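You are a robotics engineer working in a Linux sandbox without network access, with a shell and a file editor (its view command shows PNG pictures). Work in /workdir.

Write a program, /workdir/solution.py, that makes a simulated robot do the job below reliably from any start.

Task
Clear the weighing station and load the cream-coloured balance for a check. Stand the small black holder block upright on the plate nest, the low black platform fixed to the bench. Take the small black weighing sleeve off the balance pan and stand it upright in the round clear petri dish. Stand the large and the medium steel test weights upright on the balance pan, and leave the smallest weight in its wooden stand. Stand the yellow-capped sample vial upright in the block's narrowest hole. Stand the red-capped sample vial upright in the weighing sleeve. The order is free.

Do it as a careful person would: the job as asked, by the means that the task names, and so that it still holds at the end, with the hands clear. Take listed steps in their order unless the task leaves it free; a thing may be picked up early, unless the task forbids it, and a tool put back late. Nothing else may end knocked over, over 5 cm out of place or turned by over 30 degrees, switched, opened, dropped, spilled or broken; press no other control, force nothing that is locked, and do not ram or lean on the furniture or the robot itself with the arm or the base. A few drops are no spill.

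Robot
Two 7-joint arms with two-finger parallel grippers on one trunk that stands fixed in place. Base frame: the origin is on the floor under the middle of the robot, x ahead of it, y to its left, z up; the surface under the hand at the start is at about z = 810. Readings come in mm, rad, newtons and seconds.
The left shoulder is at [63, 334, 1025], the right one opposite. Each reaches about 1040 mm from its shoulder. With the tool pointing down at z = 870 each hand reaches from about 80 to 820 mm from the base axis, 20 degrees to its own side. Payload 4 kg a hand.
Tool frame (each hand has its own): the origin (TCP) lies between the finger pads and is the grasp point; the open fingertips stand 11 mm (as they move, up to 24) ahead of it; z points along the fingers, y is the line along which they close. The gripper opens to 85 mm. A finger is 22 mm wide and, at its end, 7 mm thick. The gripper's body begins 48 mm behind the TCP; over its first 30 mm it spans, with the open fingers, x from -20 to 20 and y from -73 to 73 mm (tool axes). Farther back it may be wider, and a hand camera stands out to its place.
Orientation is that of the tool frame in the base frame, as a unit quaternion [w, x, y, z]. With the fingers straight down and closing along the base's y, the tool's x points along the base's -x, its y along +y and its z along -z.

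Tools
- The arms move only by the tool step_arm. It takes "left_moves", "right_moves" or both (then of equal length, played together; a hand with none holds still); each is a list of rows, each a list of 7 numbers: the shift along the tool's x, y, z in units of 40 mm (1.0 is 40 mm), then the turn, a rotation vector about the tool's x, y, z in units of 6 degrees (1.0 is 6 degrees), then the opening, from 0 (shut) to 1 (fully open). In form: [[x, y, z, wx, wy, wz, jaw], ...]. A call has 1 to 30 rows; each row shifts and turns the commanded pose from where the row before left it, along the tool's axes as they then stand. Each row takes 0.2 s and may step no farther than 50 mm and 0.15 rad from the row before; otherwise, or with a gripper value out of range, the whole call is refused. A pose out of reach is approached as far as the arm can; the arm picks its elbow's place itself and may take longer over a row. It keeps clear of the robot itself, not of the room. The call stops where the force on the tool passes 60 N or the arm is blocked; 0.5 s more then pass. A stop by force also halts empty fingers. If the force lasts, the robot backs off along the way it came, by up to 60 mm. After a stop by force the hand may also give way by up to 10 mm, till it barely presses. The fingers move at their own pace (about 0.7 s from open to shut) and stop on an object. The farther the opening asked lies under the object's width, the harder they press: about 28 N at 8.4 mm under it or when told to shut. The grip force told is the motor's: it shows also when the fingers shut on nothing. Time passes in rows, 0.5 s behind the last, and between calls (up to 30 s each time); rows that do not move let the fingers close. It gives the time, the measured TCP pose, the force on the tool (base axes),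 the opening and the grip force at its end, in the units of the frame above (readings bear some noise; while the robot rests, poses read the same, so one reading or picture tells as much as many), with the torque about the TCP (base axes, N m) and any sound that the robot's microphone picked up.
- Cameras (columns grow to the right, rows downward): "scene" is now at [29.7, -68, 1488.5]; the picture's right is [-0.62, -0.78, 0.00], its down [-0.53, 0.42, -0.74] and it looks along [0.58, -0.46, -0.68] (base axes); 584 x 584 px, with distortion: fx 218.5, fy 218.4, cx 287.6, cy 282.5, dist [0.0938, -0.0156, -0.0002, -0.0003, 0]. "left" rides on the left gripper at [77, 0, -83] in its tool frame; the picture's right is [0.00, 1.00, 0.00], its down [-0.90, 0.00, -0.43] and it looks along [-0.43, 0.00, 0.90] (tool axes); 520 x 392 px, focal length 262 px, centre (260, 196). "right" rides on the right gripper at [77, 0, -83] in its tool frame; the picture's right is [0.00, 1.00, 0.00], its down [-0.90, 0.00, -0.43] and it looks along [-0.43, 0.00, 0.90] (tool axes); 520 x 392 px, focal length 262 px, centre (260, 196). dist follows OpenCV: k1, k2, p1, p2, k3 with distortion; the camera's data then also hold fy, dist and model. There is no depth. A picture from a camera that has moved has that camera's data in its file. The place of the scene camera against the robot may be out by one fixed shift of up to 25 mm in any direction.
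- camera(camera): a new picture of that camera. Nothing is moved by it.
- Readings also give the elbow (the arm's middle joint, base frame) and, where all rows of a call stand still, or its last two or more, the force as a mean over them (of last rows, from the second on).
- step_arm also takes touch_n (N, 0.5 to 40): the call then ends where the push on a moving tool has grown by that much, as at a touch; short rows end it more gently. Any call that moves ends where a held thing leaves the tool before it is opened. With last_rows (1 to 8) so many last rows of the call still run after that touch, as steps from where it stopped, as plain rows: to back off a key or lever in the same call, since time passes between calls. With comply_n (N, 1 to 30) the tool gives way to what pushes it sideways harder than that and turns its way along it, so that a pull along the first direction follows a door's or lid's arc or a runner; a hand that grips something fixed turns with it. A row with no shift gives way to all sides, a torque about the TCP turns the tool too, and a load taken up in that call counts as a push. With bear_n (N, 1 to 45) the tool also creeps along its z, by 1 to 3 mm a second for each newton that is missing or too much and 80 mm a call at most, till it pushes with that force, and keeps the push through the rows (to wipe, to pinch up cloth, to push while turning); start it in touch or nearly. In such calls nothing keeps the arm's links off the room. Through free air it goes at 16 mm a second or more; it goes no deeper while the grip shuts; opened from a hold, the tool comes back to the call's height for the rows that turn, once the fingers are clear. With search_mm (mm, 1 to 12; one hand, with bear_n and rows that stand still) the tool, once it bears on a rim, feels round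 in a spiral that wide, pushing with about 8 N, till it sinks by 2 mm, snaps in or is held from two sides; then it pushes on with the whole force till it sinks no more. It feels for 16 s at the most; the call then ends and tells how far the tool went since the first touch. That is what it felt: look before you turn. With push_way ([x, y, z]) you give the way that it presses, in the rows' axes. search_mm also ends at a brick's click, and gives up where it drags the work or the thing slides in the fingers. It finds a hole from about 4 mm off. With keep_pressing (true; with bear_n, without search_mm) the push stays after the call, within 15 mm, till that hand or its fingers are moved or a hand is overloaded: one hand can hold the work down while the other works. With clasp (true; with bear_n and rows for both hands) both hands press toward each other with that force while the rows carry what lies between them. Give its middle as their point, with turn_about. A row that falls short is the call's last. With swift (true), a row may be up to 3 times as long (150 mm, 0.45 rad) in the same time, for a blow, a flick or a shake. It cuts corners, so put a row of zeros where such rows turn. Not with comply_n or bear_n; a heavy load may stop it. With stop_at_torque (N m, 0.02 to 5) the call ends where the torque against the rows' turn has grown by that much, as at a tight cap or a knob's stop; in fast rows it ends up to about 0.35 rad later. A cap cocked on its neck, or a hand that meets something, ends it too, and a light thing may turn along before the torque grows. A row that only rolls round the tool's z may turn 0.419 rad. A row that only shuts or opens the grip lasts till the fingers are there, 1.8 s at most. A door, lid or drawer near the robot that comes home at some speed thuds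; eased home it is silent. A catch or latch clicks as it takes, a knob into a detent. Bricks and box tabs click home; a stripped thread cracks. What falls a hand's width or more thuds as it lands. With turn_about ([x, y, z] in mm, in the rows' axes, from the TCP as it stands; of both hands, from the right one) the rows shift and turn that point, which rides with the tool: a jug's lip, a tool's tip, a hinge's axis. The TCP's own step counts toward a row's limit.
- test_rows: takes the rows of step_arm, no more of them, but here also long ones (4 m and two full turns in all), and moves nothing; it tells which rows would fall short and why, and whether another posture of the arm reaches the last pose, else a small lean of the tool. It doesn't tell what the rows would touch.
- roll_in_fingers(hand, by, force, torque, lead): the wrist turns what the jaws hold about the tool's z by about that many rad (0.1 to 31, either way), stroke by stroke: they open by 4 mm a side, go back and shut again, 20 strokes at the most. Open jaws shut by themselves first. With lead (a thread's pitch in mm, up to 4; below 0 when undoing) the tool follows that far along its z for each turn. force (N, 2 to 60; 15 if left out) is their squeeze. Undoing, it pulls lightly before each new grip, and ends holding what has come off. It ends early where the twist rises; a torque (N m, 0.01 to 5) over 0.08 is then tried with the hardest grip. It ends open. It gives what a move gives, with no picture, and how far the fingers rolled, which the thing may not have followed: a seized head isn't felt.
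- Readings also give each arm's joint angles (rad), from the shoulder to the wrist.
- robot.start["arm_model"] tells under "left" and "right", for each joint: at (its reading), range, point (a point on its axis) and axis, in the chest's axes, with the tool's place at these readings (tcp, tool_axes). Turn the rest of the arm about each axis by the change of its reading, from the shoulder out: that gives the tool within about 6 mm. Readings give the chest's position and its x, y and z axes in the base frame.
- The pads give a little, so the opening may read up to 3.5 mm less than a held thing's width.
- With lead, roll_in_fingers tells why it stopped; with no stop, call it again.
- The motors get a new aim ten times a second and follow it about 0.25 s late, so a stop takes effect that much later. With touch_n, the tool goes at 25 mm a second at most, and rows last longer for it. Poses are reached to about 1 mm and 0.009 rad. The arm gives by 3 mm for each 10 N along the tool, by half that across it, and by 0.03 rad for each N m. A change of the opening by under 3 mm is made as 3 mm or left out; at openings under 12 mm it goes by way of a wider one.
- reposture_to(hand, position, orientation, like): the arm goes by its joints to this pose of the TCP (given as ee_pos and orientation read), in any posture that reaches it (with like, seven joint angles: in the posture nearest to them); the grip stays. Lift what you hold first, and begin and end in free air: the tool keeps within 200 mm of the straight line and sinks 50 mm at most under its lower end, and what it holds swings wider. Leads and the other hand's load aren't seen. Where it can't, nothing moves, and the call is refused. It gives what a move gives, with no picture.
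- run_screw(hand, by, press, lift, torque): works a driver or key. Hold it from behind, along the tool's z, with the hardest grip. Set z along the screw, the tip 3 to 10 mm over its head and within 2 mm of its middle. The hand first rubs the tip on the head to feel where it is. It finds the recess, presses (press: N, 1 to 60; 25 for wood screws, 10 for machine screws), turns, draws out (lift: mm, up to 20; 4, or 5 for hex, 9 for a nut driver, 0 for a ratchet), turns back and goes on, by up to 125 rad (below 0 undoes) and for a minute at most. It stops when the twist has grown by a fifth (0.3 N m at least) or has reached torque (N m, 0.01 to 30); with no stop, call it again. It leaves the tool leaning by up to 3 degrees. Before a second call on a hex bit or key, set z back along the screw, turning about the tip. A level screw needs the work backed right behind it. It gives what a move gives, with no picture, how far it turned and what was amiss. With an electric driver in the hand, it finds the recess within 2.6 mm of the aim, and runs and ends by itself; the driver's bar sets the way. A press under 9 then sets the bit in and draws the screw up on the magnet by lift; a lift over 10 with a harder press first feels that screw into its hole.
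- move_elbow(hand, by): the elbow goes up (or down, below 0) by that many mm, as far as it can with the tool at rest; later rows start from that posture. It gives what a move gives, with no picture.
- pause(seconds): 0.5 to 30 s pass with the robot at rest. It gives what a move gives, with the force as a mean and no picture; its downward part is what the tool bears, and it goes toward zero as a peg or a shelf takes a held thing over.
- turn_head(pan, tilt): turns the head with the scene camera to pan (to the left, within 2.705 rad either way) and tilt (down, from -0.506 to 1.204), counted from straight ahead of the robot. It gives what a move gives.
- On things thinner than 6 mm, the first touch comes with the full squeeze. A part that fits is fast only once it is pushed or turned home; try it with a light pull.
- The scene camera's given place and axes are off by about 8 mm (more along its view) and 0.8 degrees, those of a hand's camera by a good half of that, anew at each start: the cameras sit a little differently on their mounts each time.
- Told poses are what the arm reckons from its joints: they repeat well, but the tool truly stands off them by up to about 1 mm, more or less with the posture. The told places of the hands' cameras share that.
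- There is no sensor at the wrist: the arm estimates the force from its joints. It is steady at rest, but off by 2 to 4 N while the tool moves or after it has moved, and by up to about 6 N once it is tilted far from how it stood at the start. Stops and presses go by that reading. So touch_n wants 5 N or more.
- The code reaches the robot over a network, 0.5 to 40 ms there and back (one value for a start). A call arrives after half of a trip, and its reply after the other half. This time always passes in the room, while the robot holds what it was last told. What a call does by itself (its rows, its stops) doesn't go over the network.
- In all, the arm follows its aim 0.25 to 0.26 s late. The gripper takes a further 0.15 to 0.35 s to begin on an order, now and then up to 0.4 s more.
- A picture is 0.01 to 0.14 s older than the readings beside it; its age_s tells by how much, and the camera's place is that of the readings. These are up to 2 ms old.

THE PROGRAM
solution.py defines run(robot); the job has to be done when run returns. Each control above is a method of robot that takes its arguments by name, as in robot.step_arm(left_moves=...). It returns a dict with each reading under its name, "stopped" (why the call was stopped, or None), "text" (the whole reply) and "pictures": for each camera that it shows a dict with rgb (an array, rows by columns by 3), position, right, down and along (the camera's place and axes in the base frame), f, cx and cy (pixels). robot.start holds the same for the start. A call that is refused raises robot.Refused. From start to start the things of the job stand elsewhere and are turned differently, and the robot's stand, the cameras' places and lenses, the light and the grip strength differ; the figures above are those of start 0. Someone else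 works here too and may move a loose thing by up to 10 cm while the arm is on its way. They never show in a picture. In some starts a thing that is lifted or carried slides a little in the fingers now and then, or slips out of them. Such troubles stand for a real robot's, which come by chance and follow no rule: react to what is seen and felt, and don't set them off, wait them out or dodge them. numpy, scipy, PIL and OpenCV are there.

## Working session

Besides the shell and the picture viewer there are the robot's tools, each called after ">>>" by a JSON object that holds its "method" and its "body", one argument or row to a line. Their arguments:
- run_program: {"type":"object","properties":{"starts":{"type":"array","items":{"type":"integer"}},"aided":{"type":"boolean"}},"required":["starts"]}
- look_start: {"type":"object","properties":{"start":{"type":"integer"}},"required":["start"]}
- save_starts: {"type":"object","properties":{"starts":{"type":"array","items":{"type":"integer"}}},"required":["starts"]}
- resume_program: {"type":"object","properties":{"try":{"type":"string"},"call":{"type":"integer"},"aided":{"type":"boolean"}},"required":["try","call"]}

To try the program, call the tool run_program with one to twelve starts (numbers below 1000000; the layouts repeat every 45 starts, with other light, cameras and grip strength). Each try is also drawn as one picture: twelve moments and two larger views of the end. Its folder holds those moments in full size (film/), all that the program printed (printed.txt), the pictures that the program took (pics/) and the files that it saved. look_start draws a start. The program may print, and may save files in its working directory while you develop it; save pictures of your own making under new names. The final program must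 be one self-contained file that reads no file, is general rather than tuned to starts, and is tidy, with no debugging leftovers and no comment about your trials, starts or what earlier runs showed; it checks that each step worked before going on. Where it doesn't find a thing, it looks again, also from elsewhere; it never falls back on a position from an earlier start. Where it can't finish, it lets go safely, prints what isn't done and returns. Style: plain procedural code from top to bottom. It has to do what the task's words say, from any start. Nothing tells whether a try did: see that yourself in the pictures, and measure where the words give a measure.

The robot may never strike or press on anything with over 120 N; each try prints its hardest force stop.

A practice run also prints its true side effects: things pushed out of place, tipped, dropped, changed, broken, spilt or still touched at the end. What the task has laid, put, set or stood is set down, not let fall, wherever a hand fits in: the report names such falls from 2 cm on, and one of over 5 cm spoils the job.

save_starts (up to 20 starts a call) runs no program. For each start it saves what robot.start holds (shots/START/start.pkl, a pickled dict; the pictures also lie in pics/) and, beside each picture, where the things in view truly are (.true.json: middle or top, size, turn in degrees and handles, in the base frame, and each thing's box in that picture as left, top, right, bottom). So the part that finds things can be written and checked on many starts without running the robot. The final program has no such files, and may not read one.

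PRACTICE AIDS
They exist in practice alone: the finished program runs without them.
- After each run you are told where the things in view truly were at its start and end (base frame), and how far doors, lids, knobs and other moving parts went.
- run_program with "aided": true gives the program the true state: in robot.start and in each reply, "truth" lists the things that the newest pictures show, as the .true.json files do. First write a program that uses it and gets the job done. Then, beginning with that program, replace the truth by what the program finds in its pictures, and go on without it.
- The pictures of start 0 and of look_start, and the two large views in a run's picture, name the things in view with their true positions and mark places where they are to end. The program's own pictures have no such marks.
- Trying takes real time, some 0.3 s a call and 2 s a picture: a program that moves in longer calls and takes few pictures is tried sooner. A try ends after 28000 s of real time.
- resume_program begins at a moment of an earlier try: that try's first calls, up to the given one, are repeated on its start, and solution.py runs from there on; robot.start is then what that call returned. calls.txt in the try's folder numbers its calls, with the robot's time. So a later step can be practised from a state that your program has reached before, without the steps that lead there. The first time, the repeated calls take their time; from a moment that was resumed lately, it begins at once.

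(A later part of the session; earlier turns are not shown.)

>>> {"method": "run_program", "body": {
  "starts": [14,26,24,29],
  "aided": true
}}

```text
start 14: the program ran to its end; ended at 1255 s after 756 calls; force stops 0; side effects: none; picture: runs/023_start14/film.png
truly, at the start (base frame, mm): vial holder block middle [767.0, -371.0, 836.0], turned 84.0 degrees; plate nest top [396.0, -716.0, 839.0], turned 0.0 degrees; weighing sleeve top [701.0, -234.0, 871.0], turned 102.0 degrees; petri dish top [788.0, -587.0, 814.0], turned 140.0 degrees; hundred gram test weight middle [257.0, -483.0, 829.0], turned 152.0 degrees; weighing pan top [692.0, -253.0, 868.0], turned 0.0 degrees; fifty gram test weight middle [276.0, -352.0, 825.0], turned 7.0 degrees; sample vial middle [616.0, -844.0, 833.0], turned 53.0 degrees; holder block narrow hole top [752.0, -382.0, 835.0], turned 84.0 degrees; sample vial middle [353.0, -372.0, 833.0], turned 34.0 degrees; glass vial middle [387.0, -599.0, 962.0], turned 30.0 degrees; rear clamp jaw middle [387.0, -577.0, 925.0], slid to -1.1 (shut -1.0, open 3.0); front clamp jaw middle [387.0, -620.0, 925.0], slid to -1.1 (shut -1.0, open 3.0); vial clamp module middle [387.0, -592.0, 875.0], turned 0.0 degrees; air hose middle [442.0, -486.0, 838.0]; clamp sensor lead middle [426.0, -485.0, 821.0]
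truly, at the end (base frame, mm): vial holder block middle [399.0, -695.0, 865.0], turned 136.0 degrees; plate nest top [396.0, -716.0, 839.0], turned 0.0 degrees; weighing sleeve top [787.0, -568.0, 817.0], turned 52.0 degrees; petri dish top [789.0, -587.0, 814.0], turned 140.0 degrees; hundred gram test weight middle [257.0, -483.0, 829.0], turned 152.0 degrees; weighing pan top [692.0, -253.0, 868.0], turned 0.0 degrees; fifty gram test weight middle [276.0, -352.0, 825.0], turned 7.0 degrees; sample vial middle [398.0, -715.0, 887.0], turned 92.0 degrees; holder block narrow hole top [398.0, -714.0, 864.0], turned 136.0 degrees; sample vial middle [786.0, -568.0, 840.0], turned -53.0 degrees; emergency stop middle [85.0, -719.0, 899.0], slid to 0.0 (shut 0.0, open 6.0); clamp valve middle [82.0, -795.0, 862.0], turned to 0.0 degrees (shut 0.0, open 90.0); glass vial middle [387.0, -599.0, 962.0], turned 30.0 degrees; air pump switch middle [22.0, -795.0, 862.0], turned to 0.0 degrees (shut 0.0, open 90.0); sample vial middle [190.0, -915.0, 836.0], turned -12.0 degrees; sample vial middle [230.0, -915.0, 836.0], turned 19.0 degrees
truly, parts that move: rear clamp jaw slides from -1 (shut) to 3 (open) mm: -1.1 at the start, -1.1 to -1.1 on the way, -1.1 at the end; front clamp jaw slides from -1 (shut) to 3 (open) mm: -1.1 at the start, -1.1 to -1.1 on the way, -1.1 at the end; clamp valve turns from 0 (shut) to 90 (open) degrees: 0 at the start, 0 to 0 on the way, 0 at the end; air pump switch turns from 0 (shut) to 90 (open) degrees: 0 at the start, 0 to 0 on the way, 0 at the end; emergency stop slides from 0 (shut) to 6 (open) mm: 0 at the start, 0 to 0 on the way, 0 at the end; balance power key slides from 0 (shut) to 2 (open) mm: -0 at the start, -0 to -0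 on the way, -0 at the end; balance calibrate key slides from 0 (shut) to 2 (open) mm: -0 at the start, -0 to -0 on the way, -0 at the end; balance tare key slides from 0 (shut) to 2 (open) mm: -0 at the start, -0 to -0 on the way, -0 at the end
Not done: block is not in its place; yellow vial is not in its place; large weight is not in its place; medium weight is not in its place.
sim 1255 s, cpu 77 s, 93 pictures, tries 0112991

start 26: the program ran to its end; ended at 2060 s after 1281 calls; force stops 0; side effects: vial block tipped; vial block was dropped, not set down; vial holder block was let fall 7 cm into its place; picture: runs/023_start26/film.png
truly, at the start (base frame, mm): vial holder block middle [684.0, -479.0, 836.0], turned -1.0 degrees; plate nest top [346.0, -716.0, 839.0], turned 0.0 degrees; weighing sleeve top [627.0, -249.0, 871.0], turned -173.0 degrees; petri dish top [703.0, -622.0, 814.0], turned 96.0 degrees; hundred gram test weight middle [234.0, -250.0, 829.0], turned 96.0 degrees; weighing pan top [642.0, -253.0, 868.0], turned 0.0 degrees; fifty gram test weight middle [341.0, -303.0, 825.0], turned 90.0 degrees; sample vial middle [683.0, -767.0, 833.0], turned -162.0 degrees; holder block narrow hole top [672.0, -465.0, 835.0], turned -1.0 degrees; sample vial middle [273.0, -329.0, 833.0], turned -145.0 degrees; glass vial middle [337.0, -599.0, 962.0], turned 30.0 degrees; rear clamp jaw middle [337.0, -577.0, 925.0], slid to -1.1 (shut -1.0, open 3.0); front clamp jaw middle [337.0, -620.0, 925.0], slid to -1.1 (shut -1.0, open 3.0); vial cap middle [434.0, -193.0, 946.0], turned -114.0 degrees; vial cap middle [414.0, -193.0, 946.0], turned -89.0 degrees; vial cap middle [434.0, -213.0, 946.0], turned -136.0 degrees
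truly, at the end (base frame, mm): vial holder block middle [593.0, -435.0, 833.0], turned 66.0 degrees; plate nest top [346.0, -716.0, 839.0], turned 0.0 degrees; weighing sleeve top [727.0, -633.0, 817.0], turned 158.0 degrees; petri dish top [706.0, -624.0, 814.0], turned 97.0 degrees; hundred gram test weight middle [234.0, -250.0, 829.0], turned 96.0 degrees; weighing pan top [642.0, -253.0, 868.0], turned 0.0 degrees; fifty gram test weight middle [341.0, -303.0, 825.0], turned 90.0 degrees; sample vial middle [683.0, -767.0, 833.0], turned -162.0 degrees; holder block narrow hole top [600.0, -423.0, 820.0], turned 66.0 degrees; sample vial middle [728.0, -633.0, 840.0], turned 163.0 degrees; emergency stop middle [35.0, -719.0, 899.0], slid to 0.0 (shut 0.0, open 6.0); glass vial middle [337.0, -599.0, 962.0], turned 30.0 degrees; front clamp jaw middle [337.0, -620.0, 925.0], slid to -1.1 (shut -1.0, open 3.0); clamp valve middle [32.0, -795.0, 862.0], turned to 0.0 degrees (shut 0.0, open 90.0); sample vial middle [180.0, -915.0, 836.0], turned 19.0 degrees; sample vial middle [140.0, -915.0, 836.0], turned -12.0 degrees
truly, parts that move: rear clamp jaw slides from -1 (shut) to 3 (open) mm: -1.1 at the start, -1.1 to -1.1 on the way, -1.1 at the end; front clamp jaw slides from -1 (shut) to 3 (open) mm: -1.1 at the start, -1.1 to -1.1 on the way, -1.1 at the end; emergency stop slides from 0 (shut) to 6 (open) mm: 0 at the start, 0 to 0 on the way, 0 at the end; clamp valve turns from 0 (shut) to 90 (open) degrees: 0 at the start, 0 to 0 on the way, 0 at the end; balance calibrate key slides from 0 (shut) to 2 (open) mm: -0 at the start, -0 to -0 on the way, -0 at the end; balance tare key slides from 0 (shut) to 2 (open) mm: -0 at the start, -0 to -0 on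 the way, -0 at the end; balance power key slides from 0 (shut) to 2 (open) mm: -0 at the start, -0 to -0 on the way, -0 at the end
Not done: block was not found; yellow vial is not in its place; large weight is not in its place; medium weight is not in its place.
sim 2060 s, cpu 190 s, 224 pictures, tries 0120992

start 24: the program ran to its end; ended at 1289 s after 761 calls; force stops 0; side effects: none; picture: runs/023_start24/film.png
truly, at the start (base frame, mm): vial holder block middle [446.0, -311.0, 836.0], turned 107.0 degrees; plate nest top [396.0, -716.0, 839.0], turned 0.0 degrees; weighing sleeve top [721.0, -246.0, 871.0], turned 108.0 degrees; petri dish top [551.0, -632.0, 814.0], turned -143.0 degrees; hundred gram test weight middle [300.0, -494.0, 829.0], turned 116.0 degrees; weighing pan top [692.0, -253.0, 868.0], turned 0.0 degrees; fifty gram test weight middle [256.0, -266.0, 825.0], turned -29.0 degrees; sample vial middle [519.0, -928.0, 833.0], turned -132.0 degrees; holder block narrow hole top [437.0, -327.0, 835.0], turned 107.0 degrees; sample vial middle [452.0, -367.0, 833.0], turned 113.0 degrees; glass vial middle [387.0, -599.0, 962.0], turned 30.0 degrees; rear clamp jaw middle [387.0, -577.0, 925.0], slid to -1.1 (shut -1.0, open 3.0); vial cap middle [464.0, -193.0, 946.0], turned -89.0 degrees; vial cap middle [444.0, -193.0, 946.0], turned -58.0 degrees; vial cap middle [484.0, -193.0, 946.0], turned -114.0 degrees; vial cap middle [404.0, -253.0, 946.0], turned 52.0 degrees
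truly, at the end (base frame, mm): vial holder block middle [403.0, -703.0, 865.0], turned 140.0 degrees; plate nest top [396.0, -716.0, 839.0], turned 0.0 degrees; weighing sleeve top [539.0, -613.0, 817.0], turned 60.0 degrees; petri dish top [552.0, -631.0, 814.0], turned -143.0 degrees; hundred gram test weight middle [300.0, -494.0, 829.0], turned 116.0 degrees; weighing pan top [692.0, -253.0, 868.0], turned 0.0 degrees; fifty gram test weight middle [256.0, -266.0, 825.0], turned -29.0 degrees; sample vial middle [404.0, -722.0, 887.0], turned -166.0 degrees; holder block narrow hole top [404.0, -722.0, 864.0], turned 140.0 degrees; sample vial middle [539.0, -614.0, 840.0], turned 118.0 degrees; emergency stop middle [85.0, -719.0, 899.0], slid to 0.0 (shut 0.0, open 6.0); clamp valve middle [82.0, -795.0, 862.0], turned to 0.0 degrees (shut 0.0, open 90.0); glass vial middle [387.0, -599.0, 962.0], turned 30.0 degrees; air pump switch middle [22.0, -795.0, 862.0], turned to 0.0 degrees (shut 0.0, open 90.0); sample vial middle [190.0, -915.0, 836.0], turned -12.0 degrees; sample vial middle [230.0, -915.0, 836.0], turned 19.0 degrees
truly, parts that move: rear clamp jaw slides from -1 (shut) to 3 (open) mm: -1.1 at the start, -1.1 to -1.1 on the way, -1.1 at the end; front clamp jaw slides from -1 (shut) to 3 (open) mm: -1.1 at the start, -1.1 to -1.1 on the way, -1.1 at the end; balance calibrate key slides from 0 (shut) to 2 (open) mm: -0 at the start, -0 to -0 on the way, -0 at the end; balance tare key slides from 0 (shut) to 2 (open) mm: -0 at the start, -0 to -0 on the way, -0 at the end; balance power key slides from 0 (shut) to 2 (open) mm: -0 at the start, -0 to -0 on the way, -0 at the end; emergency stop slides from 0 (shut) to 6 (open) mm: 0 at the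 start, 0 to 0 on the way, 0 at the end; clamp valve turns from 0 (shut) to 90 (open) degrees: 0 at the start, 0 to 0 on the way, 0 at the end; air pump switch turns from 0 (shut) to 90 (open) degrees: 0 at the start, 0 to 0 on the way, 0 at the end
Not done: large weight is not in its place; medium weight is not in its place.
sim 1289 s, cpu 73 s, 90 pictures, tries 0121991

start 29: the program ran to its end; ended at 1509 s after 867 calls; force stops 0; side effects: none; picture: runs/023_start29/film.png
truly, at the start (base frame, mm): vial holder block middle [710.0, -27.0, 836.0], turned 127.0 degrees; plate nest top [715.0, -509.0, 839.0], turned 45.0 degrees; weighing sleeve top [573.0, 10.0, 871.0], turned -126.0 degrees; petri dish top [839.0, -423.0, 814.0], turned -4.0 degrees; hundred gram test weight middle [436.0, -417.0, 829.0], turned -126.0 degrees; weighing pan top [598.0, 27.0, 868.0], turned 45.0 degrees; fifty gram test weight middle [397.0, -203.0, 825.0], turned -39.0 degrees; sample vial middle [1007.0, -309.0, 833.0], turned -35.0 degrees; holder block narrow hole top [707.0, -45.0, 835.0], turned 127.0 degrees; sample vial middle [510.0, -391.0, 833.0], turned 175.0 degrees; glass vial middle [626.0, -433.0, 962.0], turned 75.0 degrees; rear clamp jaw middle [611.0, -418.0, 925.0], slid to -1.1 (shut -1.0, open 3.0); vial cap middle [408.0, -77.0, 946.0], turned -69.0 degrees; vial cap middle [422.0, -91.0, 946.0], turned -91.0 degrees; vial cap middle [394.0, -91.0, 946.0], turned -44.0 degrees; vial cap middle [436.0, -105.0, 946.0], turned -120.0 degrees
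truly, at the end (base frame, mm): vial holder block middle [707.0, -504.0, 865.0], turned 93.0 degrees; weighing sleeve top [844.0, -404.0, 817.0], turned 173.0 degrees; petri dish top [840.0, -422.0, 814.0], turned -4.0 degrees; hundred gram test weight middle [436.0, -417.0, 829.0], turned -126.0 degrees; weighing pan top [598.0, 27.0, 868.0], turned 45.0 degrees; holder block narrow hole top [695.0, -517.0, 864.0], turned 93.0 degrees; sample vial middle [844.0, -404.0, 840.0], turned -131.0 degrees; barrier belt middle [295.0, 769.0, 929.0], its own corners [[14.0, 1040.0, 905.0], [577.0, 498.0, 905.0], [577.0, 498.0, 955.0], [14.0, 1040.0, 955.0]], 8% lying open; shaker run key middle [405.0, -821.0, 876.0], slid to -0.0 (shut 0.0, open 2.0); mains switch middle [371.0, -967.0, 862.0], turned to 90.0 degrees (shut 0.0, open 90.0); shaker speed dial middle [415.0, -923.0, 862.0], turned to -60.0 degrees (shut -60.0, open 60.0); barrier belt middle [75.0, 501.0, 929.0], its own corners [[-227.0, 793.0, 905.0], [376.0, 209.0, 905.0], [376.0, 209.0, 955.0], [-227.0, 793.0, 955.0]], 8% lying open; shaker heat dial middle [462.0, -876.0, 862.0], turned to -60.0 degrees (shut -60.0, open 60.0); emergency stop middle [498.0, -731.0, 899.0], slid to 0.0 (shut 0.0, open 6.0)
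truly, parts that move: rear clamp jaw slides from -1 (shut) to 3 (open) mm: -1.1 at the start, -1.1 to -1.1 on the way, -1.1 at the end; front clamp jaw slides from -1 (shut) to 3 (open) mm: -1.1 at the start, -1.1 to -1.1 on the way, -1.1 at the end; balance power key slides from 0 (shut) to 2 (open) mm: -0 at the start, -0 to -0 on the way, -0 at the end; balance tare key slides from 0 (shut) to 2 (open) mm: -0 at the start, -0 to -0 on the way, -0 at the end; emergency stop slides from 0 (shut) to 6 (open) mm: 0 at the start, 0 to 0 on the way, 0 at the end; clamp valve turns from 0 (shut) to 90 (open) degrees: 0 at the start, 0 to 0 on the way, 0 at the end; air pump switch turns from 0 (shut) to 90 (open) degrees: 0 at the start, 0 to 0 on the way, 0 at the end; shaker run key slides from 0 (shut) to 2 (open) mm: -0 at the start, -0 to -0 on the way, -0 at the end
Not done: large weight is not in its place; medium weight is not in its place.
sim 1509 s, cpu 71 s, 98 pictures, tries 0111991
```

```bash
cd /workdir; ls; ls dev src runs | head -120; wc -l src/*; grep -E "TRIAL|FAILED|carry" runs/023_start{14,26,24,29}/log.txt
```

```text
dev
old
pics
runs
shots
solution.py
src
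start0
dev:
aid.py
ba.py
base.py
bias.py
build.sh
crops.py
data.py
exp_base.py
exp_ins.py
exp_lay.py
explore.py
fing.py
fix.py
geo.py
geofit.py
layouts.py
lg
lt
lying.py
lyrect.py
lytest.py
mem.py
mont.py
off.py
offplan.py
post.py
poststat.py
rect.py
show.py
sum.sh
wrap.py

runs:
004_start0
005_start0
006_start0
007_start0
008_start1
008_start11
008_start15
008_start23
008_start35
008_start6
009_start2
009_start42
009_start6
010_start1
010_start15
010_start23
010_start6
011_start23
012_start23
013_start23
014_start23
015_start11
015_start23
015_start6
016_start10
016_start19
016_start2
016_start23
016_start29
016_start42
017_start2
018_start2
019_start0
019_start12
019_start20
019_start33
019_start4
019_start8
020_start14
020_start17
020_start18
020_start21
020_start24
020_start26
020_start27
020_start29
020_start3
020_start39
020_start42
020_start5
021_start14
021_start17
021_start18
021_start21
021_start24
021_start27
021_start29
021_start3
021_start5
021_start7
022_start17
022_start24
022_start26
022_start29
023_start14
023_start24
023_start26
023_start29

src:
10_head.py
20_room.py
30_plan.py
40_move.py
50_look.py
60_see.py
70_find.py
80_search.py
90_job.py
  114 src/10_head.py
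  173 src/20_room.py
  222 src/30_plan.py
  147 src/40_move.py
   67 src/50_look.py
  103 src/60_see.py
  196 src/70_find.py
  177 src/80_search.py
  219 src/90_job.py
 1418 total
runs/023_start14/log.txt:## t158 p22 > carry sleeve right pick [694.8,-235.3,901.3,28.7,30.0] place [782.9,-583.8,847.3,-19.3,30.0] cost 0.05 final True gap 33.50
runs/023_start14/log.txt:## t202 p26 > carry red vial right pick [351.8,-377.2,862.4,71.7,22.0] place [783.9,-583.6,869.4,-19.3,22.0] cost 1.02 final True gap 29.00
runs/023_start14/log.txt:## t268 p30 TRIAL red vial tilt 22.00 slow 0 [-1.6,-1.2] True [] rest 0.09 vialtilt 0 gap 14.30
runs/023_start14/log.txt:## t306 p32 TRIAL red vial tilt 22.00 (90, 12, 2.0, 1.5) 0 [-1.1,1.7] True [-5.3,-7.3,-6.0] rest -1.17 vialtilt 0 gap 14.30
runs/023_start14/log.txt:## t348 p34 TRIAL red vial tilt 22.00 slow 0 [-1.0,1.7] False [] rest 18.23 vialtilt 0 gap 14.30
runs/023_start14/log.txt:## t378 p36 TRIAL red vial tilt 22.00 (90, 12, 2.5) 1 [-0.0,0.0] True [-1.2,-7.3,-5.0] rest 2.53 vialtilt 0 gap 14.30
runs/023_start14/log.txt:## t414 p38 TRIAL red vial tilt 22.00 (90, 12, 2.0, 1.5) 0 [1.1,1.6] True [-5.3,-7.7,-5.9] rest -0.17 vialtilt 0 gap 14.30
runs/023_start14/log.txt:## t464 p40 TRIAL red vial tilt 22.00 slow 0 [-1.3,1.5] True [] rest 16.53 vialtilt 1 gap 14.30
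runs/023_start14/log.txt:## t497 p42 TRIAL red vial tilt 22.00 (90, 12, 2.5) 1 [-0.0,0.0] True [-1.7,-7.4,-6.4] rest 1.83 vialtilt 1 gap 14.30
runs/023_start14/log.txt:## t535 p44 TRIAL red vial tilt 22.00 (90, 12, 2.0, 1.5) 0 [1.5,1.3] True [-2.8,-6.5,-5.6] rest -0.57 vialtilt 0 gap 14.30
runs/023_start14/log.txt:## t586 p46 TRIAL red vial tilt 22.00 slow 0 [-0.4,2.0] True [] rest -0.57 vialtilt 0 gap 14.30
runs/023_start14/log.txt:## t621 p48 TRIAL red vial tilt 22.00 (90, 12, 2.0, 1.5) 0 [0.5,1.9] True [-4.3,-7.2,-5.4] rest -0.77 vialtilt 0 gap 14.30
runs/023_start14/log.txt:## t667 p50 TRIAL red vial tilt 22.00 slow 0 [0.5,1.9] True [] rest 16.23 vialtilt 1 gap 14.30
runs/023_start14/log.txt:## t698 p52 TRIAL red vial tilt 22.00 (90, 12, 2.5) 1 [0.0,0.0] True [-4.3,-6.6,-5.1] rest -1.07 vialtilt 1 gap 14.30
runs/023_start14/log.txt:## t735 p54 TRIAL red vial tilt 22.00 (90, 12, 2.0, 1.5) 0 [-0.3,2.0] True [-5.7,-6.8,-5.4] rest -0.78 vialtilt 1 gap 14.30
runs/023_start14/log.txt:## t782 p56 TRIAL red vial tilt 22.00 slow 0 [1.8,-0.9] True [] rest 17.63 vialtilt 1 gap 14.30
runs/023_start14/log.txt:## t810 p58 TRIAL red vial tilt 22.00 (90, 12, 2.5) 1 [0.0,-0.0] True [-3.9,-7.8,-5.0] rest 0.43 vialtilt 1 gap 14.30
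runs/023_start14/log.txt:## t845 p60 TRIAL red vial tilt 22.00 (90, 12, 2.0, 1.5) 0 [-0.5,-1.9] True [-4.2,-4.6,-3.0] rest 16.04 vialtilt 0 gap 14.30
runs/023_start14/log.txt:## t877 p62 TRIAL red vial tilt 22.00 (90, 12, 2.5) 1 [-0.0,-0.0] True [-4.7,-7.1,-5.7] rest -1.06 vialtilt 0 gap 14.30
runs/023_start14/log.txt:## t881 p63 > carry block right pick [764.9,-384.1,860.5,-94.9,-10.0] place [407.1,-725.6,889.5,-48.7,-10.0] cost 4.87 final True gap 60.00
runs/023_start14/log.txt:## t925 p66 > carry yellow vial right pick [612.8,-839.5,867.3,-42.7,30.0] place [396.8,-728.6,921.3,-90.2,30.0] cost 0.54 final True gap 29.00
runs/023_start14/log.txt:## t970 p70 TRIAL yellow vial tilt 30.00 slow 0 [-1.6,1.2] False [] rest 26.99 vialtilt 8 gap 14.30
runs/023_start14/log.txt:## t992 p72 TRIAL yellow vial tilt 30.00 (90, 12, 2.5) 1 [-0.0,0.0] True [-2.7,-3.2,-2.5] rest 25.69 vialtilt 12 gap 14.90
runs/023_start14/log.txt:## t1028 p74 TRIAL yellow vial tilt 30.00 slow 2 [-0.0,0.0] True [] rest 25.99 vialtilt 12 gap 14.30
runs/023_start14/log.txt:## t1053 p76 TRIAL yellow vial tilt 30.00 stir 3 [-0.0,0.0] False [] rest 27.49 vialtilt 12 gap 14.30
runs/023_start14/log.txt:## t1079 p78 TRIAL yellow vial tilt 30.00 (90, 12, 2.5) 4 [-0.0,0.0] True [-1.1,-1.1,-0.8] rest 27.59 vialtilt 14 gap 14.30
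runs/023_start14/log.txt:## t1118 p80 TRIAL yellow vial tilt 30.00 slow 5 [-0.0,0.0] True [] rest 18.19 vialtilt 14 gap 14.30
runs/023_start14/log.txt:## t1150 p83 > carry yellow vial right pick [397.9,-827.6,867.3,-96.2,30.0] place [396.2,-720.7,921.3,-8.9,30.0] cost 0.59 final True gap 29.00
runs/023_start26/log.txt:## t199 p24 > carry sleeve right pick [622.5,-249.1,901.4,8.2,22.0] place [699.4,-620.2,847.4,-24.4,22.0] cost 0.03 final True gap 33.50
runs/023_start26/log.txt:## t240 p28 > carry block right pick [679.5,-479.0,861.4,-0.4,22.0] place [343.9,-711.3,890.4,-43.2,22.0] cost 0.08 final True gap 65.00
runs/023_start26/log.txt:## t261 p30 TRAVEL FAILED right [343.8,-711.2,918.7,-43.2,22.0] [679.2,-479.4,949.1,-0.6,22.1]
runs/023_start26/log.txt:## t1151 p168 > carry red vial right pick [278.5,-331.4,862.3,-19.8,-30.0] place [697.5,-625.7,869.3,-144.5,-30.0] cost 2.69 final True gap 29.00
runs/023_start26/log.txt:## t1226 p172 TRIAL red vial tilt -30.00 slow 0 [-1.0,-1.7] True [] rest 17.19 vialtilt 0 gap 14.30
runs/023_start26/log.txt:## t1255 p174 TRIAL red vial tilt -30.00 (90, 12, 2.5) 1 [-0.0,-0.0] True [-4.1,-8.3,-5.0] rest 0.09 vialtilt 1 gap 14.30
runs/023_start26/log.txt:## t1292 p176 TRIAL red vial tilt -30.00 (90, 12, 2.0, 1.5) 0 [-2.0,0.2] True [-3.6,-7.4,-5.4] rest -0.58 vialtilt 1 gap 14.30
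runs/023_start26/log.txt:## t1338 p178 TRIAL red vial tilt -30.00 slow 0 [0.5,-1.9] True [] rest 16.42 vialtilt 0 gap 14.30
runs/023_start26/log.txt:## t1366 p180 TRIAL red vial tilt -30.00 (90, 12, 2.5) 1 [0.0,-0.0] True [-2.9,-3.0,-2.8] rest 16.62 vialtilt 0 gap 14.30
runs/023_start26/log.txt:## t1406 p182 TRIAL red vial tilt -30.00 slow 2 [0.0,-0.0] True [] rest 1.02 vialtilt 0 gap 14.30
runs/023_start26/log.txt:## t1437 p184 TRIAL red vial tilt -30.00 (90, 12, 2.0, 1.5) 0 [-0.3,-2.0] True [-3.3,-3.6,-2.9] rest 16.14 vialtilt 0 gap 14.30
runs/023_start26/log.txt:## t1466 p186 TRIAL red vial tilt -30.00 (90, 12, 2.5) 1 [-0.0,-0.0] True [-2.8,-3.1,-2.9] rest 16.34 vialtilt 0 gap 14.30
runs/023_start26/log.txt:## t1507 p188 TRIAL red vial tilt -30.00 slow 2 [-0.0,-0.0] True [] rest 16.34 vialtilt 0 gap 14.30
runs/023_start26/log.txt:## t1534 p190 TRIAL red vial tilt -30.00 stir 3 [-0.0,-0.0] False [] rest 18.05 vialtilt 0 gap 14.30
runs/023_start26/log.txt:## t1565 p192 TRIAL red vial tilt -30.00 (90, 12, 2.5) 4 [-0.0,-0.0] True [-2.6,-6.4,-5.1] rest 0.56 vialtilt 0 gap 14.30
runs/023_start26/log.txt:## t1614 p194 TRIAL red vial tilt -30.00 slow 0 [0.5,1.9] True [] rest 17.12 vialtilt 1 gap 14.30
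runs/023_start26/log.txt:## t1631 p196 TRIAL red vial tilt -30.00 (90, 12, 2.5) 1 [0.0,0.0] False [26.7] rest 55.62 vialtilt 0 gap 14.30
runs/023_start26/log.txt:## t1672 p198 TRIAL red vial tilt -30.00 slow 2 [0.0,0.0] True [] rest 17.22 vialtilt 1 gap 14.30
runs/023_start26/log.txt:## t1710 p200 TRIAL red vial tilt -30.00 stir 3 [0.0,0.0] True [] rest 0.12 vialtilt 0 gap 14.30
runs/023_start26/log.txt:## t1745 p202 TRIAL red vial tilt -30.00 (90, 12, 2.0, 1.5) 0 [2.0,0.1] True [-3.3,-3.7,-4.0] rest 15.52 vialtilt 0 gap 14.30
runs/023_start26/log.txt:## t1762 p204 TRIAL red vial tilt -30.00 (90, 12, 2.5) 1 [0.0,0.0] False [26.9] rest 55.62 vialtilt 1 gap 14.30
runs/023_start26/log.txt:## t1804 p206 TRIAL red vial tilt -30.00 slow 2 [0.0,0.0] True [] rest 15.72 vialtilt 1 gap 14.30
runs/023_start26/log.txt:## t1840 p208 TRIAL red vial tilt -30.00 stir 3 [0.0,0.0] True [] rest 15.62 vialtilt 1 gap 14.30
runs/023_start26/log.txt:## t1857 p210 TRIAL red vial tilt -30.00 (90, 12, 2.5) 4 [0.0,0.0] False [27.4] rest 56.82 vialtilt 1 gap 14.30
runs/023_start26/log.txt:## t1901 p212 TRIAL red vial tilt -30.00 slow 5 [0.0,0.0] True [] rest 17.22 vialtilt 1 gap 14.30
runs/023_start26/log.txt:## t1921 p213 > carry sleeve right pick [720.3,-646.6,846.7,34.9,38.0] place [695.6,-623.2,846.7,15.6,38.0] cost 1.59 final True gap 33.50
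runs/023_start26/log.txt:## t1953 p218 > carry red vial right pick [593.2,-638.8,862.3,-70.4,30.0] place [723.5,-629.3,869.3,-24.3,30.0] cost 0.07 final True gap 29.00
runs/023_start24/log.txt:## t184 p22 > carry sleeve right pick [713.9,-241.0,900.7,-32.7,38.0] place [549.4,-622.5,846.7,-81.4,38.0] cost 0.41 final True gap 33.50
runs/023_start24/log.txt:## t225 p26 > carry block right pick [445.9,-312.7,860.5,-71.2,-10.0] place [400.6,-713.2,889.5,-48.4,-10.0] cost 0.76 final True gap 65.00
runs/023_start24/log.txt:## t264 p29 > carry red vial right pick [449.3,-362.8,862.4,-55.3,22.0] place [545.4,-630.4,869.4,-21.7,22.0] cost 0.27 final True gap 29.00
runs/023_start24/log.txt:## t332 p33 TRIAL red vial tilt 22.00 slow 0 [-0.3,-2.0] True [] rest -0.78 vialtilt 1 gap 14.30
runs/023_start24/log.txt:## t364 p35 TRIAL red vial tilt 22.00 (90, 12, 2.0, 1.5) 0 [-1.0,-1.7] True [-3.6,-4.8,-2.7] rest 16.73 vialtilt 0 gap 14.30
runs/023_start24/log.txt:## t394 p37 TRIAL red vial tilt 22.00 (90, 12, 2.5) 1 [-0.0,-0.0] True [-3.9,-6.0,-6.7] rest -0.57 vialtilt 1 gap 14.30
runs/023_start24/log.txt:## t435 p39 TRIAL red vial tilt 22.00 slow 0 [0.3,2.0] False [] rest 16.23 vialtilt 0 gap 14.30
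runs/023_start24/log.txt:## t465 p41 TRIAL red vial tilt 22.00 (90, 12, 2.5) 1 [0.0,0.0] True [-4.5,-7.2,-4.8] rest -0.47 vialtilt 0 gap 14.30
runs/023_start24/log.txt:## t500 p43 TRIAL red vial tilt 22.00 (90, 12, 2.0, 1.5) 0 [-2.0,-0.2] True [-3.0,-3.2,-2.3] rest 17.13 vialtilt 3 gap 14.30
runs/023_start24/log.txt:## t527 p45 TRIAL red vial tilt 22.00 (90, 12, 2.5) 1 [-0.0,-0.0] True [-3.3,-3.8,-2.0] rest 17.33 vialtilt 3 gap 14.30
runs/023_start24/log.txt:## t564 p47 TRIAL red vial tilt 22.00 slow 2 [-0.0,-0.0] False [] rest 17.03 vialtilt 3 gap 14.30
runs/023_start24/log.txt:## t596 p49 TRIAL red vial tilt 22.00 stir 3 [-0.0,-0.0] False [] rest 16.83 vialtilt 3 gap 14.30
runs/023_start24/log.txt:## t625 p51 TRIAL red vial tilt 22.00 (90, 12, 2.5) 4 [-0.0,-0.0] True [-3.5,-4.7,-2.0] rest 17.53 vialtilt 3 gap 14.30
runs/023_start24/log.txt:## t659 p53 TRIAL red vial tilt 22.00 slow 5 [-0.0,-0.0] False [] rest 17.43 vialtilt 3 gap 14.30
runs/023_start24/log.txt:## t679 p54 > carry yellow vial right pick [516.6,-920.1,867.3,-52.3,30.0] place [399.2,-725.4,921.3,-89.8,30.0] cost 0.54 final True gap 29.00
runs/023_start24/log.txt:## t733 p58 TRIAL yellow vial tilt 30.00 slow 0 [-1.8,-0.8] True [] rest 0.31 vialtilt 0 gap 12.90
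runs/023_start24/log.txt:## t766 p60 TRIAL yellow vial tilt 30.00 (90, 12, 2.0, 1.5) 0 [0.9,1.8] True [-4.9,-7.1,-6.2] rest -0.38 vialtilt 1 gap 12.90
runs/023_start24/log.txt:## t800 p62 TRIAL yellow vial tilt 30.00 slow 0 [-1.1,-1.6] False [] rest 27.62 vialtilt 1 gap 12.90
runs/023_start24/log.txt:## t828 p64 TRIAL yellow vial tilt 30.00 (90, 12, 2.5) 1 [-0.0,-0.0] True [-2.1,-4.1,-5.7] rest -0.28 vialtilt 1 gap 12.90
runs/023_start24/log.txt:## t865 p66 TRIAL yellow vial tilt 30.00 (90, 12, 2.0, 1.5) 0 [1.7,-1.1] True [-2.2,-6.5,-5.9] rest -0.29 vialtilt 0 gap 12.90
runs/023_start24/log.txt:## t913 p68 TRIAL yellow vial tilt 30.00 slow 0 [0.0,2.0] True [] rest -0.18 vialtilt 0 gap 12.90
runs/023_start24/log.txt:## t947 p70 TRIAL yellow vial tilt 30.00 (90, 12, 2.0, 1.5) 0 [-1.8,-0.8] True [-1.5,-2.4,-7.6] rest -0.29 vialtilt 0 gap 12.90
runs/023_start24/log.txt:## t994 p72 TRIAL yellow vial tilt 30.00 slow 0 [0.5,-1.9] True [] rest 0.02 vialtilt 0 gap 12.90
runs/023_start24/log.txt:## t1026 p74 TRIAL yellow vial tilt 30.00 (90, 12, 2.0, 1.5) 0 [-1.8,-1.0] True [-1.1,-2.1,-0.3] rest 27.62 vialtilt 1 gap 12.90
runs/023_start24/log.txt:## t1057 p76 TRIAL yellow vial tilt 30.00 (90, 12, 2.5) 1 [-0.0,-0.0] True [-2.0,-5.5,-4.0] rest -0.08 vialtilt 0 gap 12.90
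runs/023_start24/log.txt:## t1103 p78 TRIAL yellow vial tilt 30.00 slow 0 [1.9,-0.6] True [] rest 0.02 vialtilt 0 gap 12.90
runs/023_start24/log.txt:## t1139 p80 TRIAL yellow vial tilt 30.00 (90, 12, 2.0, 1.5) 0 [-0.8,1.8] True [-1.8,-4.3,-5.4] rest 0.11 vialtilt 0 gap 12.90
runs/023_start24/log.txt:## t1186 p82 TRIAL yellow vial tilt 30.00 slow 0 [-1.8,-1.0] True [] rest 0.32 vialtilt 0 gap 12.90
runs/023_start24/log.txt:## t1222 p84 TRIAL yellow vial tilt 30.00 (90, 12, 2.0, 1.5) 0 [1.5,-1.4] True [-2.5,-5.4,-4.8] rest -0.78 vialtilt 0 gap 12.90
runs/023_start24/log.txt:## t1226 p85 > carry red vial right pick [496.6,-535.4,862.4,-65.5,22.0] place [539.4,-608.6,869.4,-50.3,22.0] cost 0.20 final True gap 29.00
runs/023_start29/log.txt:## t160 p22 > carry sleeve right pick [570.5,5.0,901.3,63.6,30.0] place [833.7,-421.9,847.3,-6.8,30.0] cost 0.06 final True gap 33.50
runs/023_start29/log.txt:## t204 p26 > carry red vial right pick [507.8,-386.2,862.3,-57.7,30.0] place [833.0,-421.7,869.3,-6.8,30.0] cost 0.24 final True gap 29.00
runs/023_start29/log.txt:## t265 p30 TRIAL red vial tilt 30.00 slow 0 [1.9,0.7] True [] rest -0.78 vialtilt 0 gap 14.40
runs/023_start29/log.txt:## t302 p32 TRIAL red vial tilt 30.00 (90, 12, 2.0, 1.5) 0 [1.5,-1.4] True [-3.4,-5.3,-8.0] rest -0.19 vialtilt 0 gap 14.40
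runs/023_start29/log.txt:## t349 p34 TRIAL red vial tilt 30.00 slow 0 [1.4,1.4] True [] rest -0.19 vialtilt 1 gap 14.40
runs/023_start29/log.txt:## t383 p36 TRIAL red vial tilt 30.00 (90, 12, 2.0, 1.5) 0 [-1.2,1.6] True [-1.9,-6.4,-4.9] rest 0.52 vialtilt 1 gap 14.40
runs/023_start29/log.txt:## t437 p38 TRIAL red vial tilt 30.00 slow 0 [1.9,0.7] True [] rest -0.78 vialtilt 1 gap 14.40
runs/023_start29/log.txt:## t473 p40 TRIAL red vial tilt 30.00 (90, 12, 2.0, 1.5) 0 [-1.6,-1.2] True [-2.7,-4.0,-1.9] rest 17.42 vialtilt 1 gap 14.40
runs/023_start29/log.txt:## t506 p42 TRIAL red vial tilt 30.00 (90, 12, 2.5) 1 [-0.0,-0.0] True [-3.1,-3.9,-9.3] rest 0.22 vialtilt 1 gap 14.40
runs/023_start29/log.txt:## t557 p44 TRIAL red vial tilt 30.00 slow 0 [-1.5,1.3] True [] rest 16.12 vialtilt 0 gap 14.40
runs/023_start29/log.txt:## t586 p46 TRIAL red vial tilt 30.00 (90, 12, 2.5) 1 [-0.0,0.0] True [-4.1,-7.9,-5.2] rest -0.88 vialtilt 0 gap 14.40
runs/023_start29/log.txt:## t622 p48 TRIAL red vial tilt 30.00 (90, 12, 2.0, 1.5) 0 [1.2,-1.6] True [-3.4,-3.8,-2.0] rest 17.31 vialtilt 1 gap 14.40
runs/023_start29/log.txt:## t654 p50 TRIAL red vial tilt 30.00 (90, 12, 2.5) 1 [0.0,-0.0] True [-4.3,-6.9,-5.6] rest 0.12 vialtilt 1 gap 14.40
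runs/023_start29/log.txt:## t705 p52 TRIAL red vial tilt 30.00 slow 0 [1.5,-1.4] True [] rest 0.02 vialtilt 0 gap 14.40
runs/023_start29/log.txt:## t743 p54 TRIAL red vial tilt 30.00 (90, 12, 2.0, 1.5) 0 [0.7,-1.9] True [-3.2,-3.7,-2.1] rest 17.22 vialtilt 1 gap 14.40
runs/023_start29/log.txt:## t777 p56 TRIAL red vial tilt 30.00 (90, 12, 2.5) 1 [0.0,-0.0] True [-3.7,-7.5,-6.1] rest -0.18 vialtilt 1 gap 14.40
runs/023_start29/log.txt:## t824 p58 TRIAL red vial tilt 30.00 slow 0 [-1.7,1.1] True [] rest 17.02 vialtilt 0 gap 14.40
runs/023_start29/log.txt:## t856 p60 TRIAL red vial tilt 30.00 (90, 12, 2.5) 1 [-0.0,0.0] True [-3.7,-7.5,-4.9] rest -0.28 vialtilt 0 gap 14.40
runs/023_start29/log.txt:## t890 p62 TRIAL red vial tilt 30.00 (90, 12, 2.0, 1.5) 0 [0.8,1.8] True [-4.7,-7.0,-5.6] rest -0.49 vialtilt 0 gap 14.40
runs/023_start29/log.txt:## t894 p63 > carry block right pick [706.6,-30.1,861.4,37.1,22.0] place [710.4,-506.3,890.4,-5.1,22.0] cost 0.29 final True gap 65.00
runs/023_start29/log.txt:## t935 p66 > carry yellow vial right pick [997.3,-308.5,864.0,1.3,54.0] place [695.8,-526.3,918.0,53.6,54.0] cost 1.42 final True gap 29.00
runs/023_start29/log.txt:## t1002 p70 TRIAL yellow vial tilt 54.00 slow 0 [-0.8,-1.8] True [] rest 0.10 vialtilt 0 gap 14.40
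runs/023_start29/log.txt:## t1037 p72 TRIAL yellow vial tilt 54.00 (90, 12, 2.0, 1.5) 0 [-0.5,1.9] True [-3.7,-6.3,-6.2] rest -0.71 vialtilt 0 gap 14.40
runs/023_start29/log.txt:## t1082 p74 TRIAL yellow vial tilt 54.00 slow 0 [0.0,-2.0] True [] rest -1.00 vialtilt 0 gap 14.40
runs/023_start29/log.txt:## t1116 p76 TRIAL yellow vial tilt 54.00 (90, 12, 2.0, 1.5) 0 [-0.7,-1.9] True [-1.9,-3.0,-7.7] rest -0.61 vialtilt 0 gap 14.40
runs/023_start29/log.txt:## t1164 p78 TRIAL yellow vial tilt 54.00 slow 0 [0.9,-1.8] True [] rest -0.40 vialtilt 0 gap 14.40
runs/023_start29/log.txt:## t1200 p80 TRIAL yellow vial tilt 54.00 (90, 12, 2.0, 1.5) 0 [1.1,1.7] True [-0.7,-2.6,-5.7] rest -0.51 vialtilt 0 gap 14.40
runs/023_start29/log.txt:## t1248 p82 TRIAL yellow vial tilt 54.00 slow 0 [1.6,1.2] True [] rest -0.71 vialtilt 0 gap 14.40
runs/023_start29/log.txt:## t1283 p84 TRIAL yellow vial tilt 54.00 (90, 12, 2.0, 1.5) 0 [-1.6,-1.2] True [-1.2,-2.0,-8.2] rest 0.30 vialtilt 1 gap 14.40
runs/023_start29/log.txt:## t1332 p86 TRIAL yellow vial tilt 54.00 slow 0 [1.2,-1.6] True [] rest -0.70 vialtilt 0 gap 14.40
runs/023_start29/log.txt:## t1368 p88 TRIAL yellow vial tilt 54.00 (90, 12, 2.0, 1.5) 0 [1.9,0.6] True [-1.6,-4.5,-6.0] rest 0.10 vialtilt 1 gap 14.40
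runs/023_start29/log.txt:## t1407 p90 TRIAL yellow vial tilt 54.00 slow 0 [-1.8,0.8] False [] rest 26.70 vialtilt 2 gap 14.40
runs/023_start29/log.txt:## t1433 p92 TRIAL yellow vial tilt 54.00 (90, 12, 2.5) 1 [-0.0,0.0] True [-3.0,-7.7,-5.3] rest -0.50 vialtilt 2 gap 14.40
runs/023_start29/log.txt:## t1467 p94 TRIAL yellow vial tilt 54.00 (90, 12, 2.0, 1.5) 0 [0.8,1.8] True [-0.5,-0.7,-0.6] rest 27.19 vialtilt 2 gap 14.40
runs/023_start29/log.txt:## t1497 p96 TRIAL yellow vial tilt 54.00 (90, 12, 2.5) 1 [0.0,0.0] True [-5.2,-7.3,-6.2] rest -0.41 vialtilt 2 gap 14.40
```

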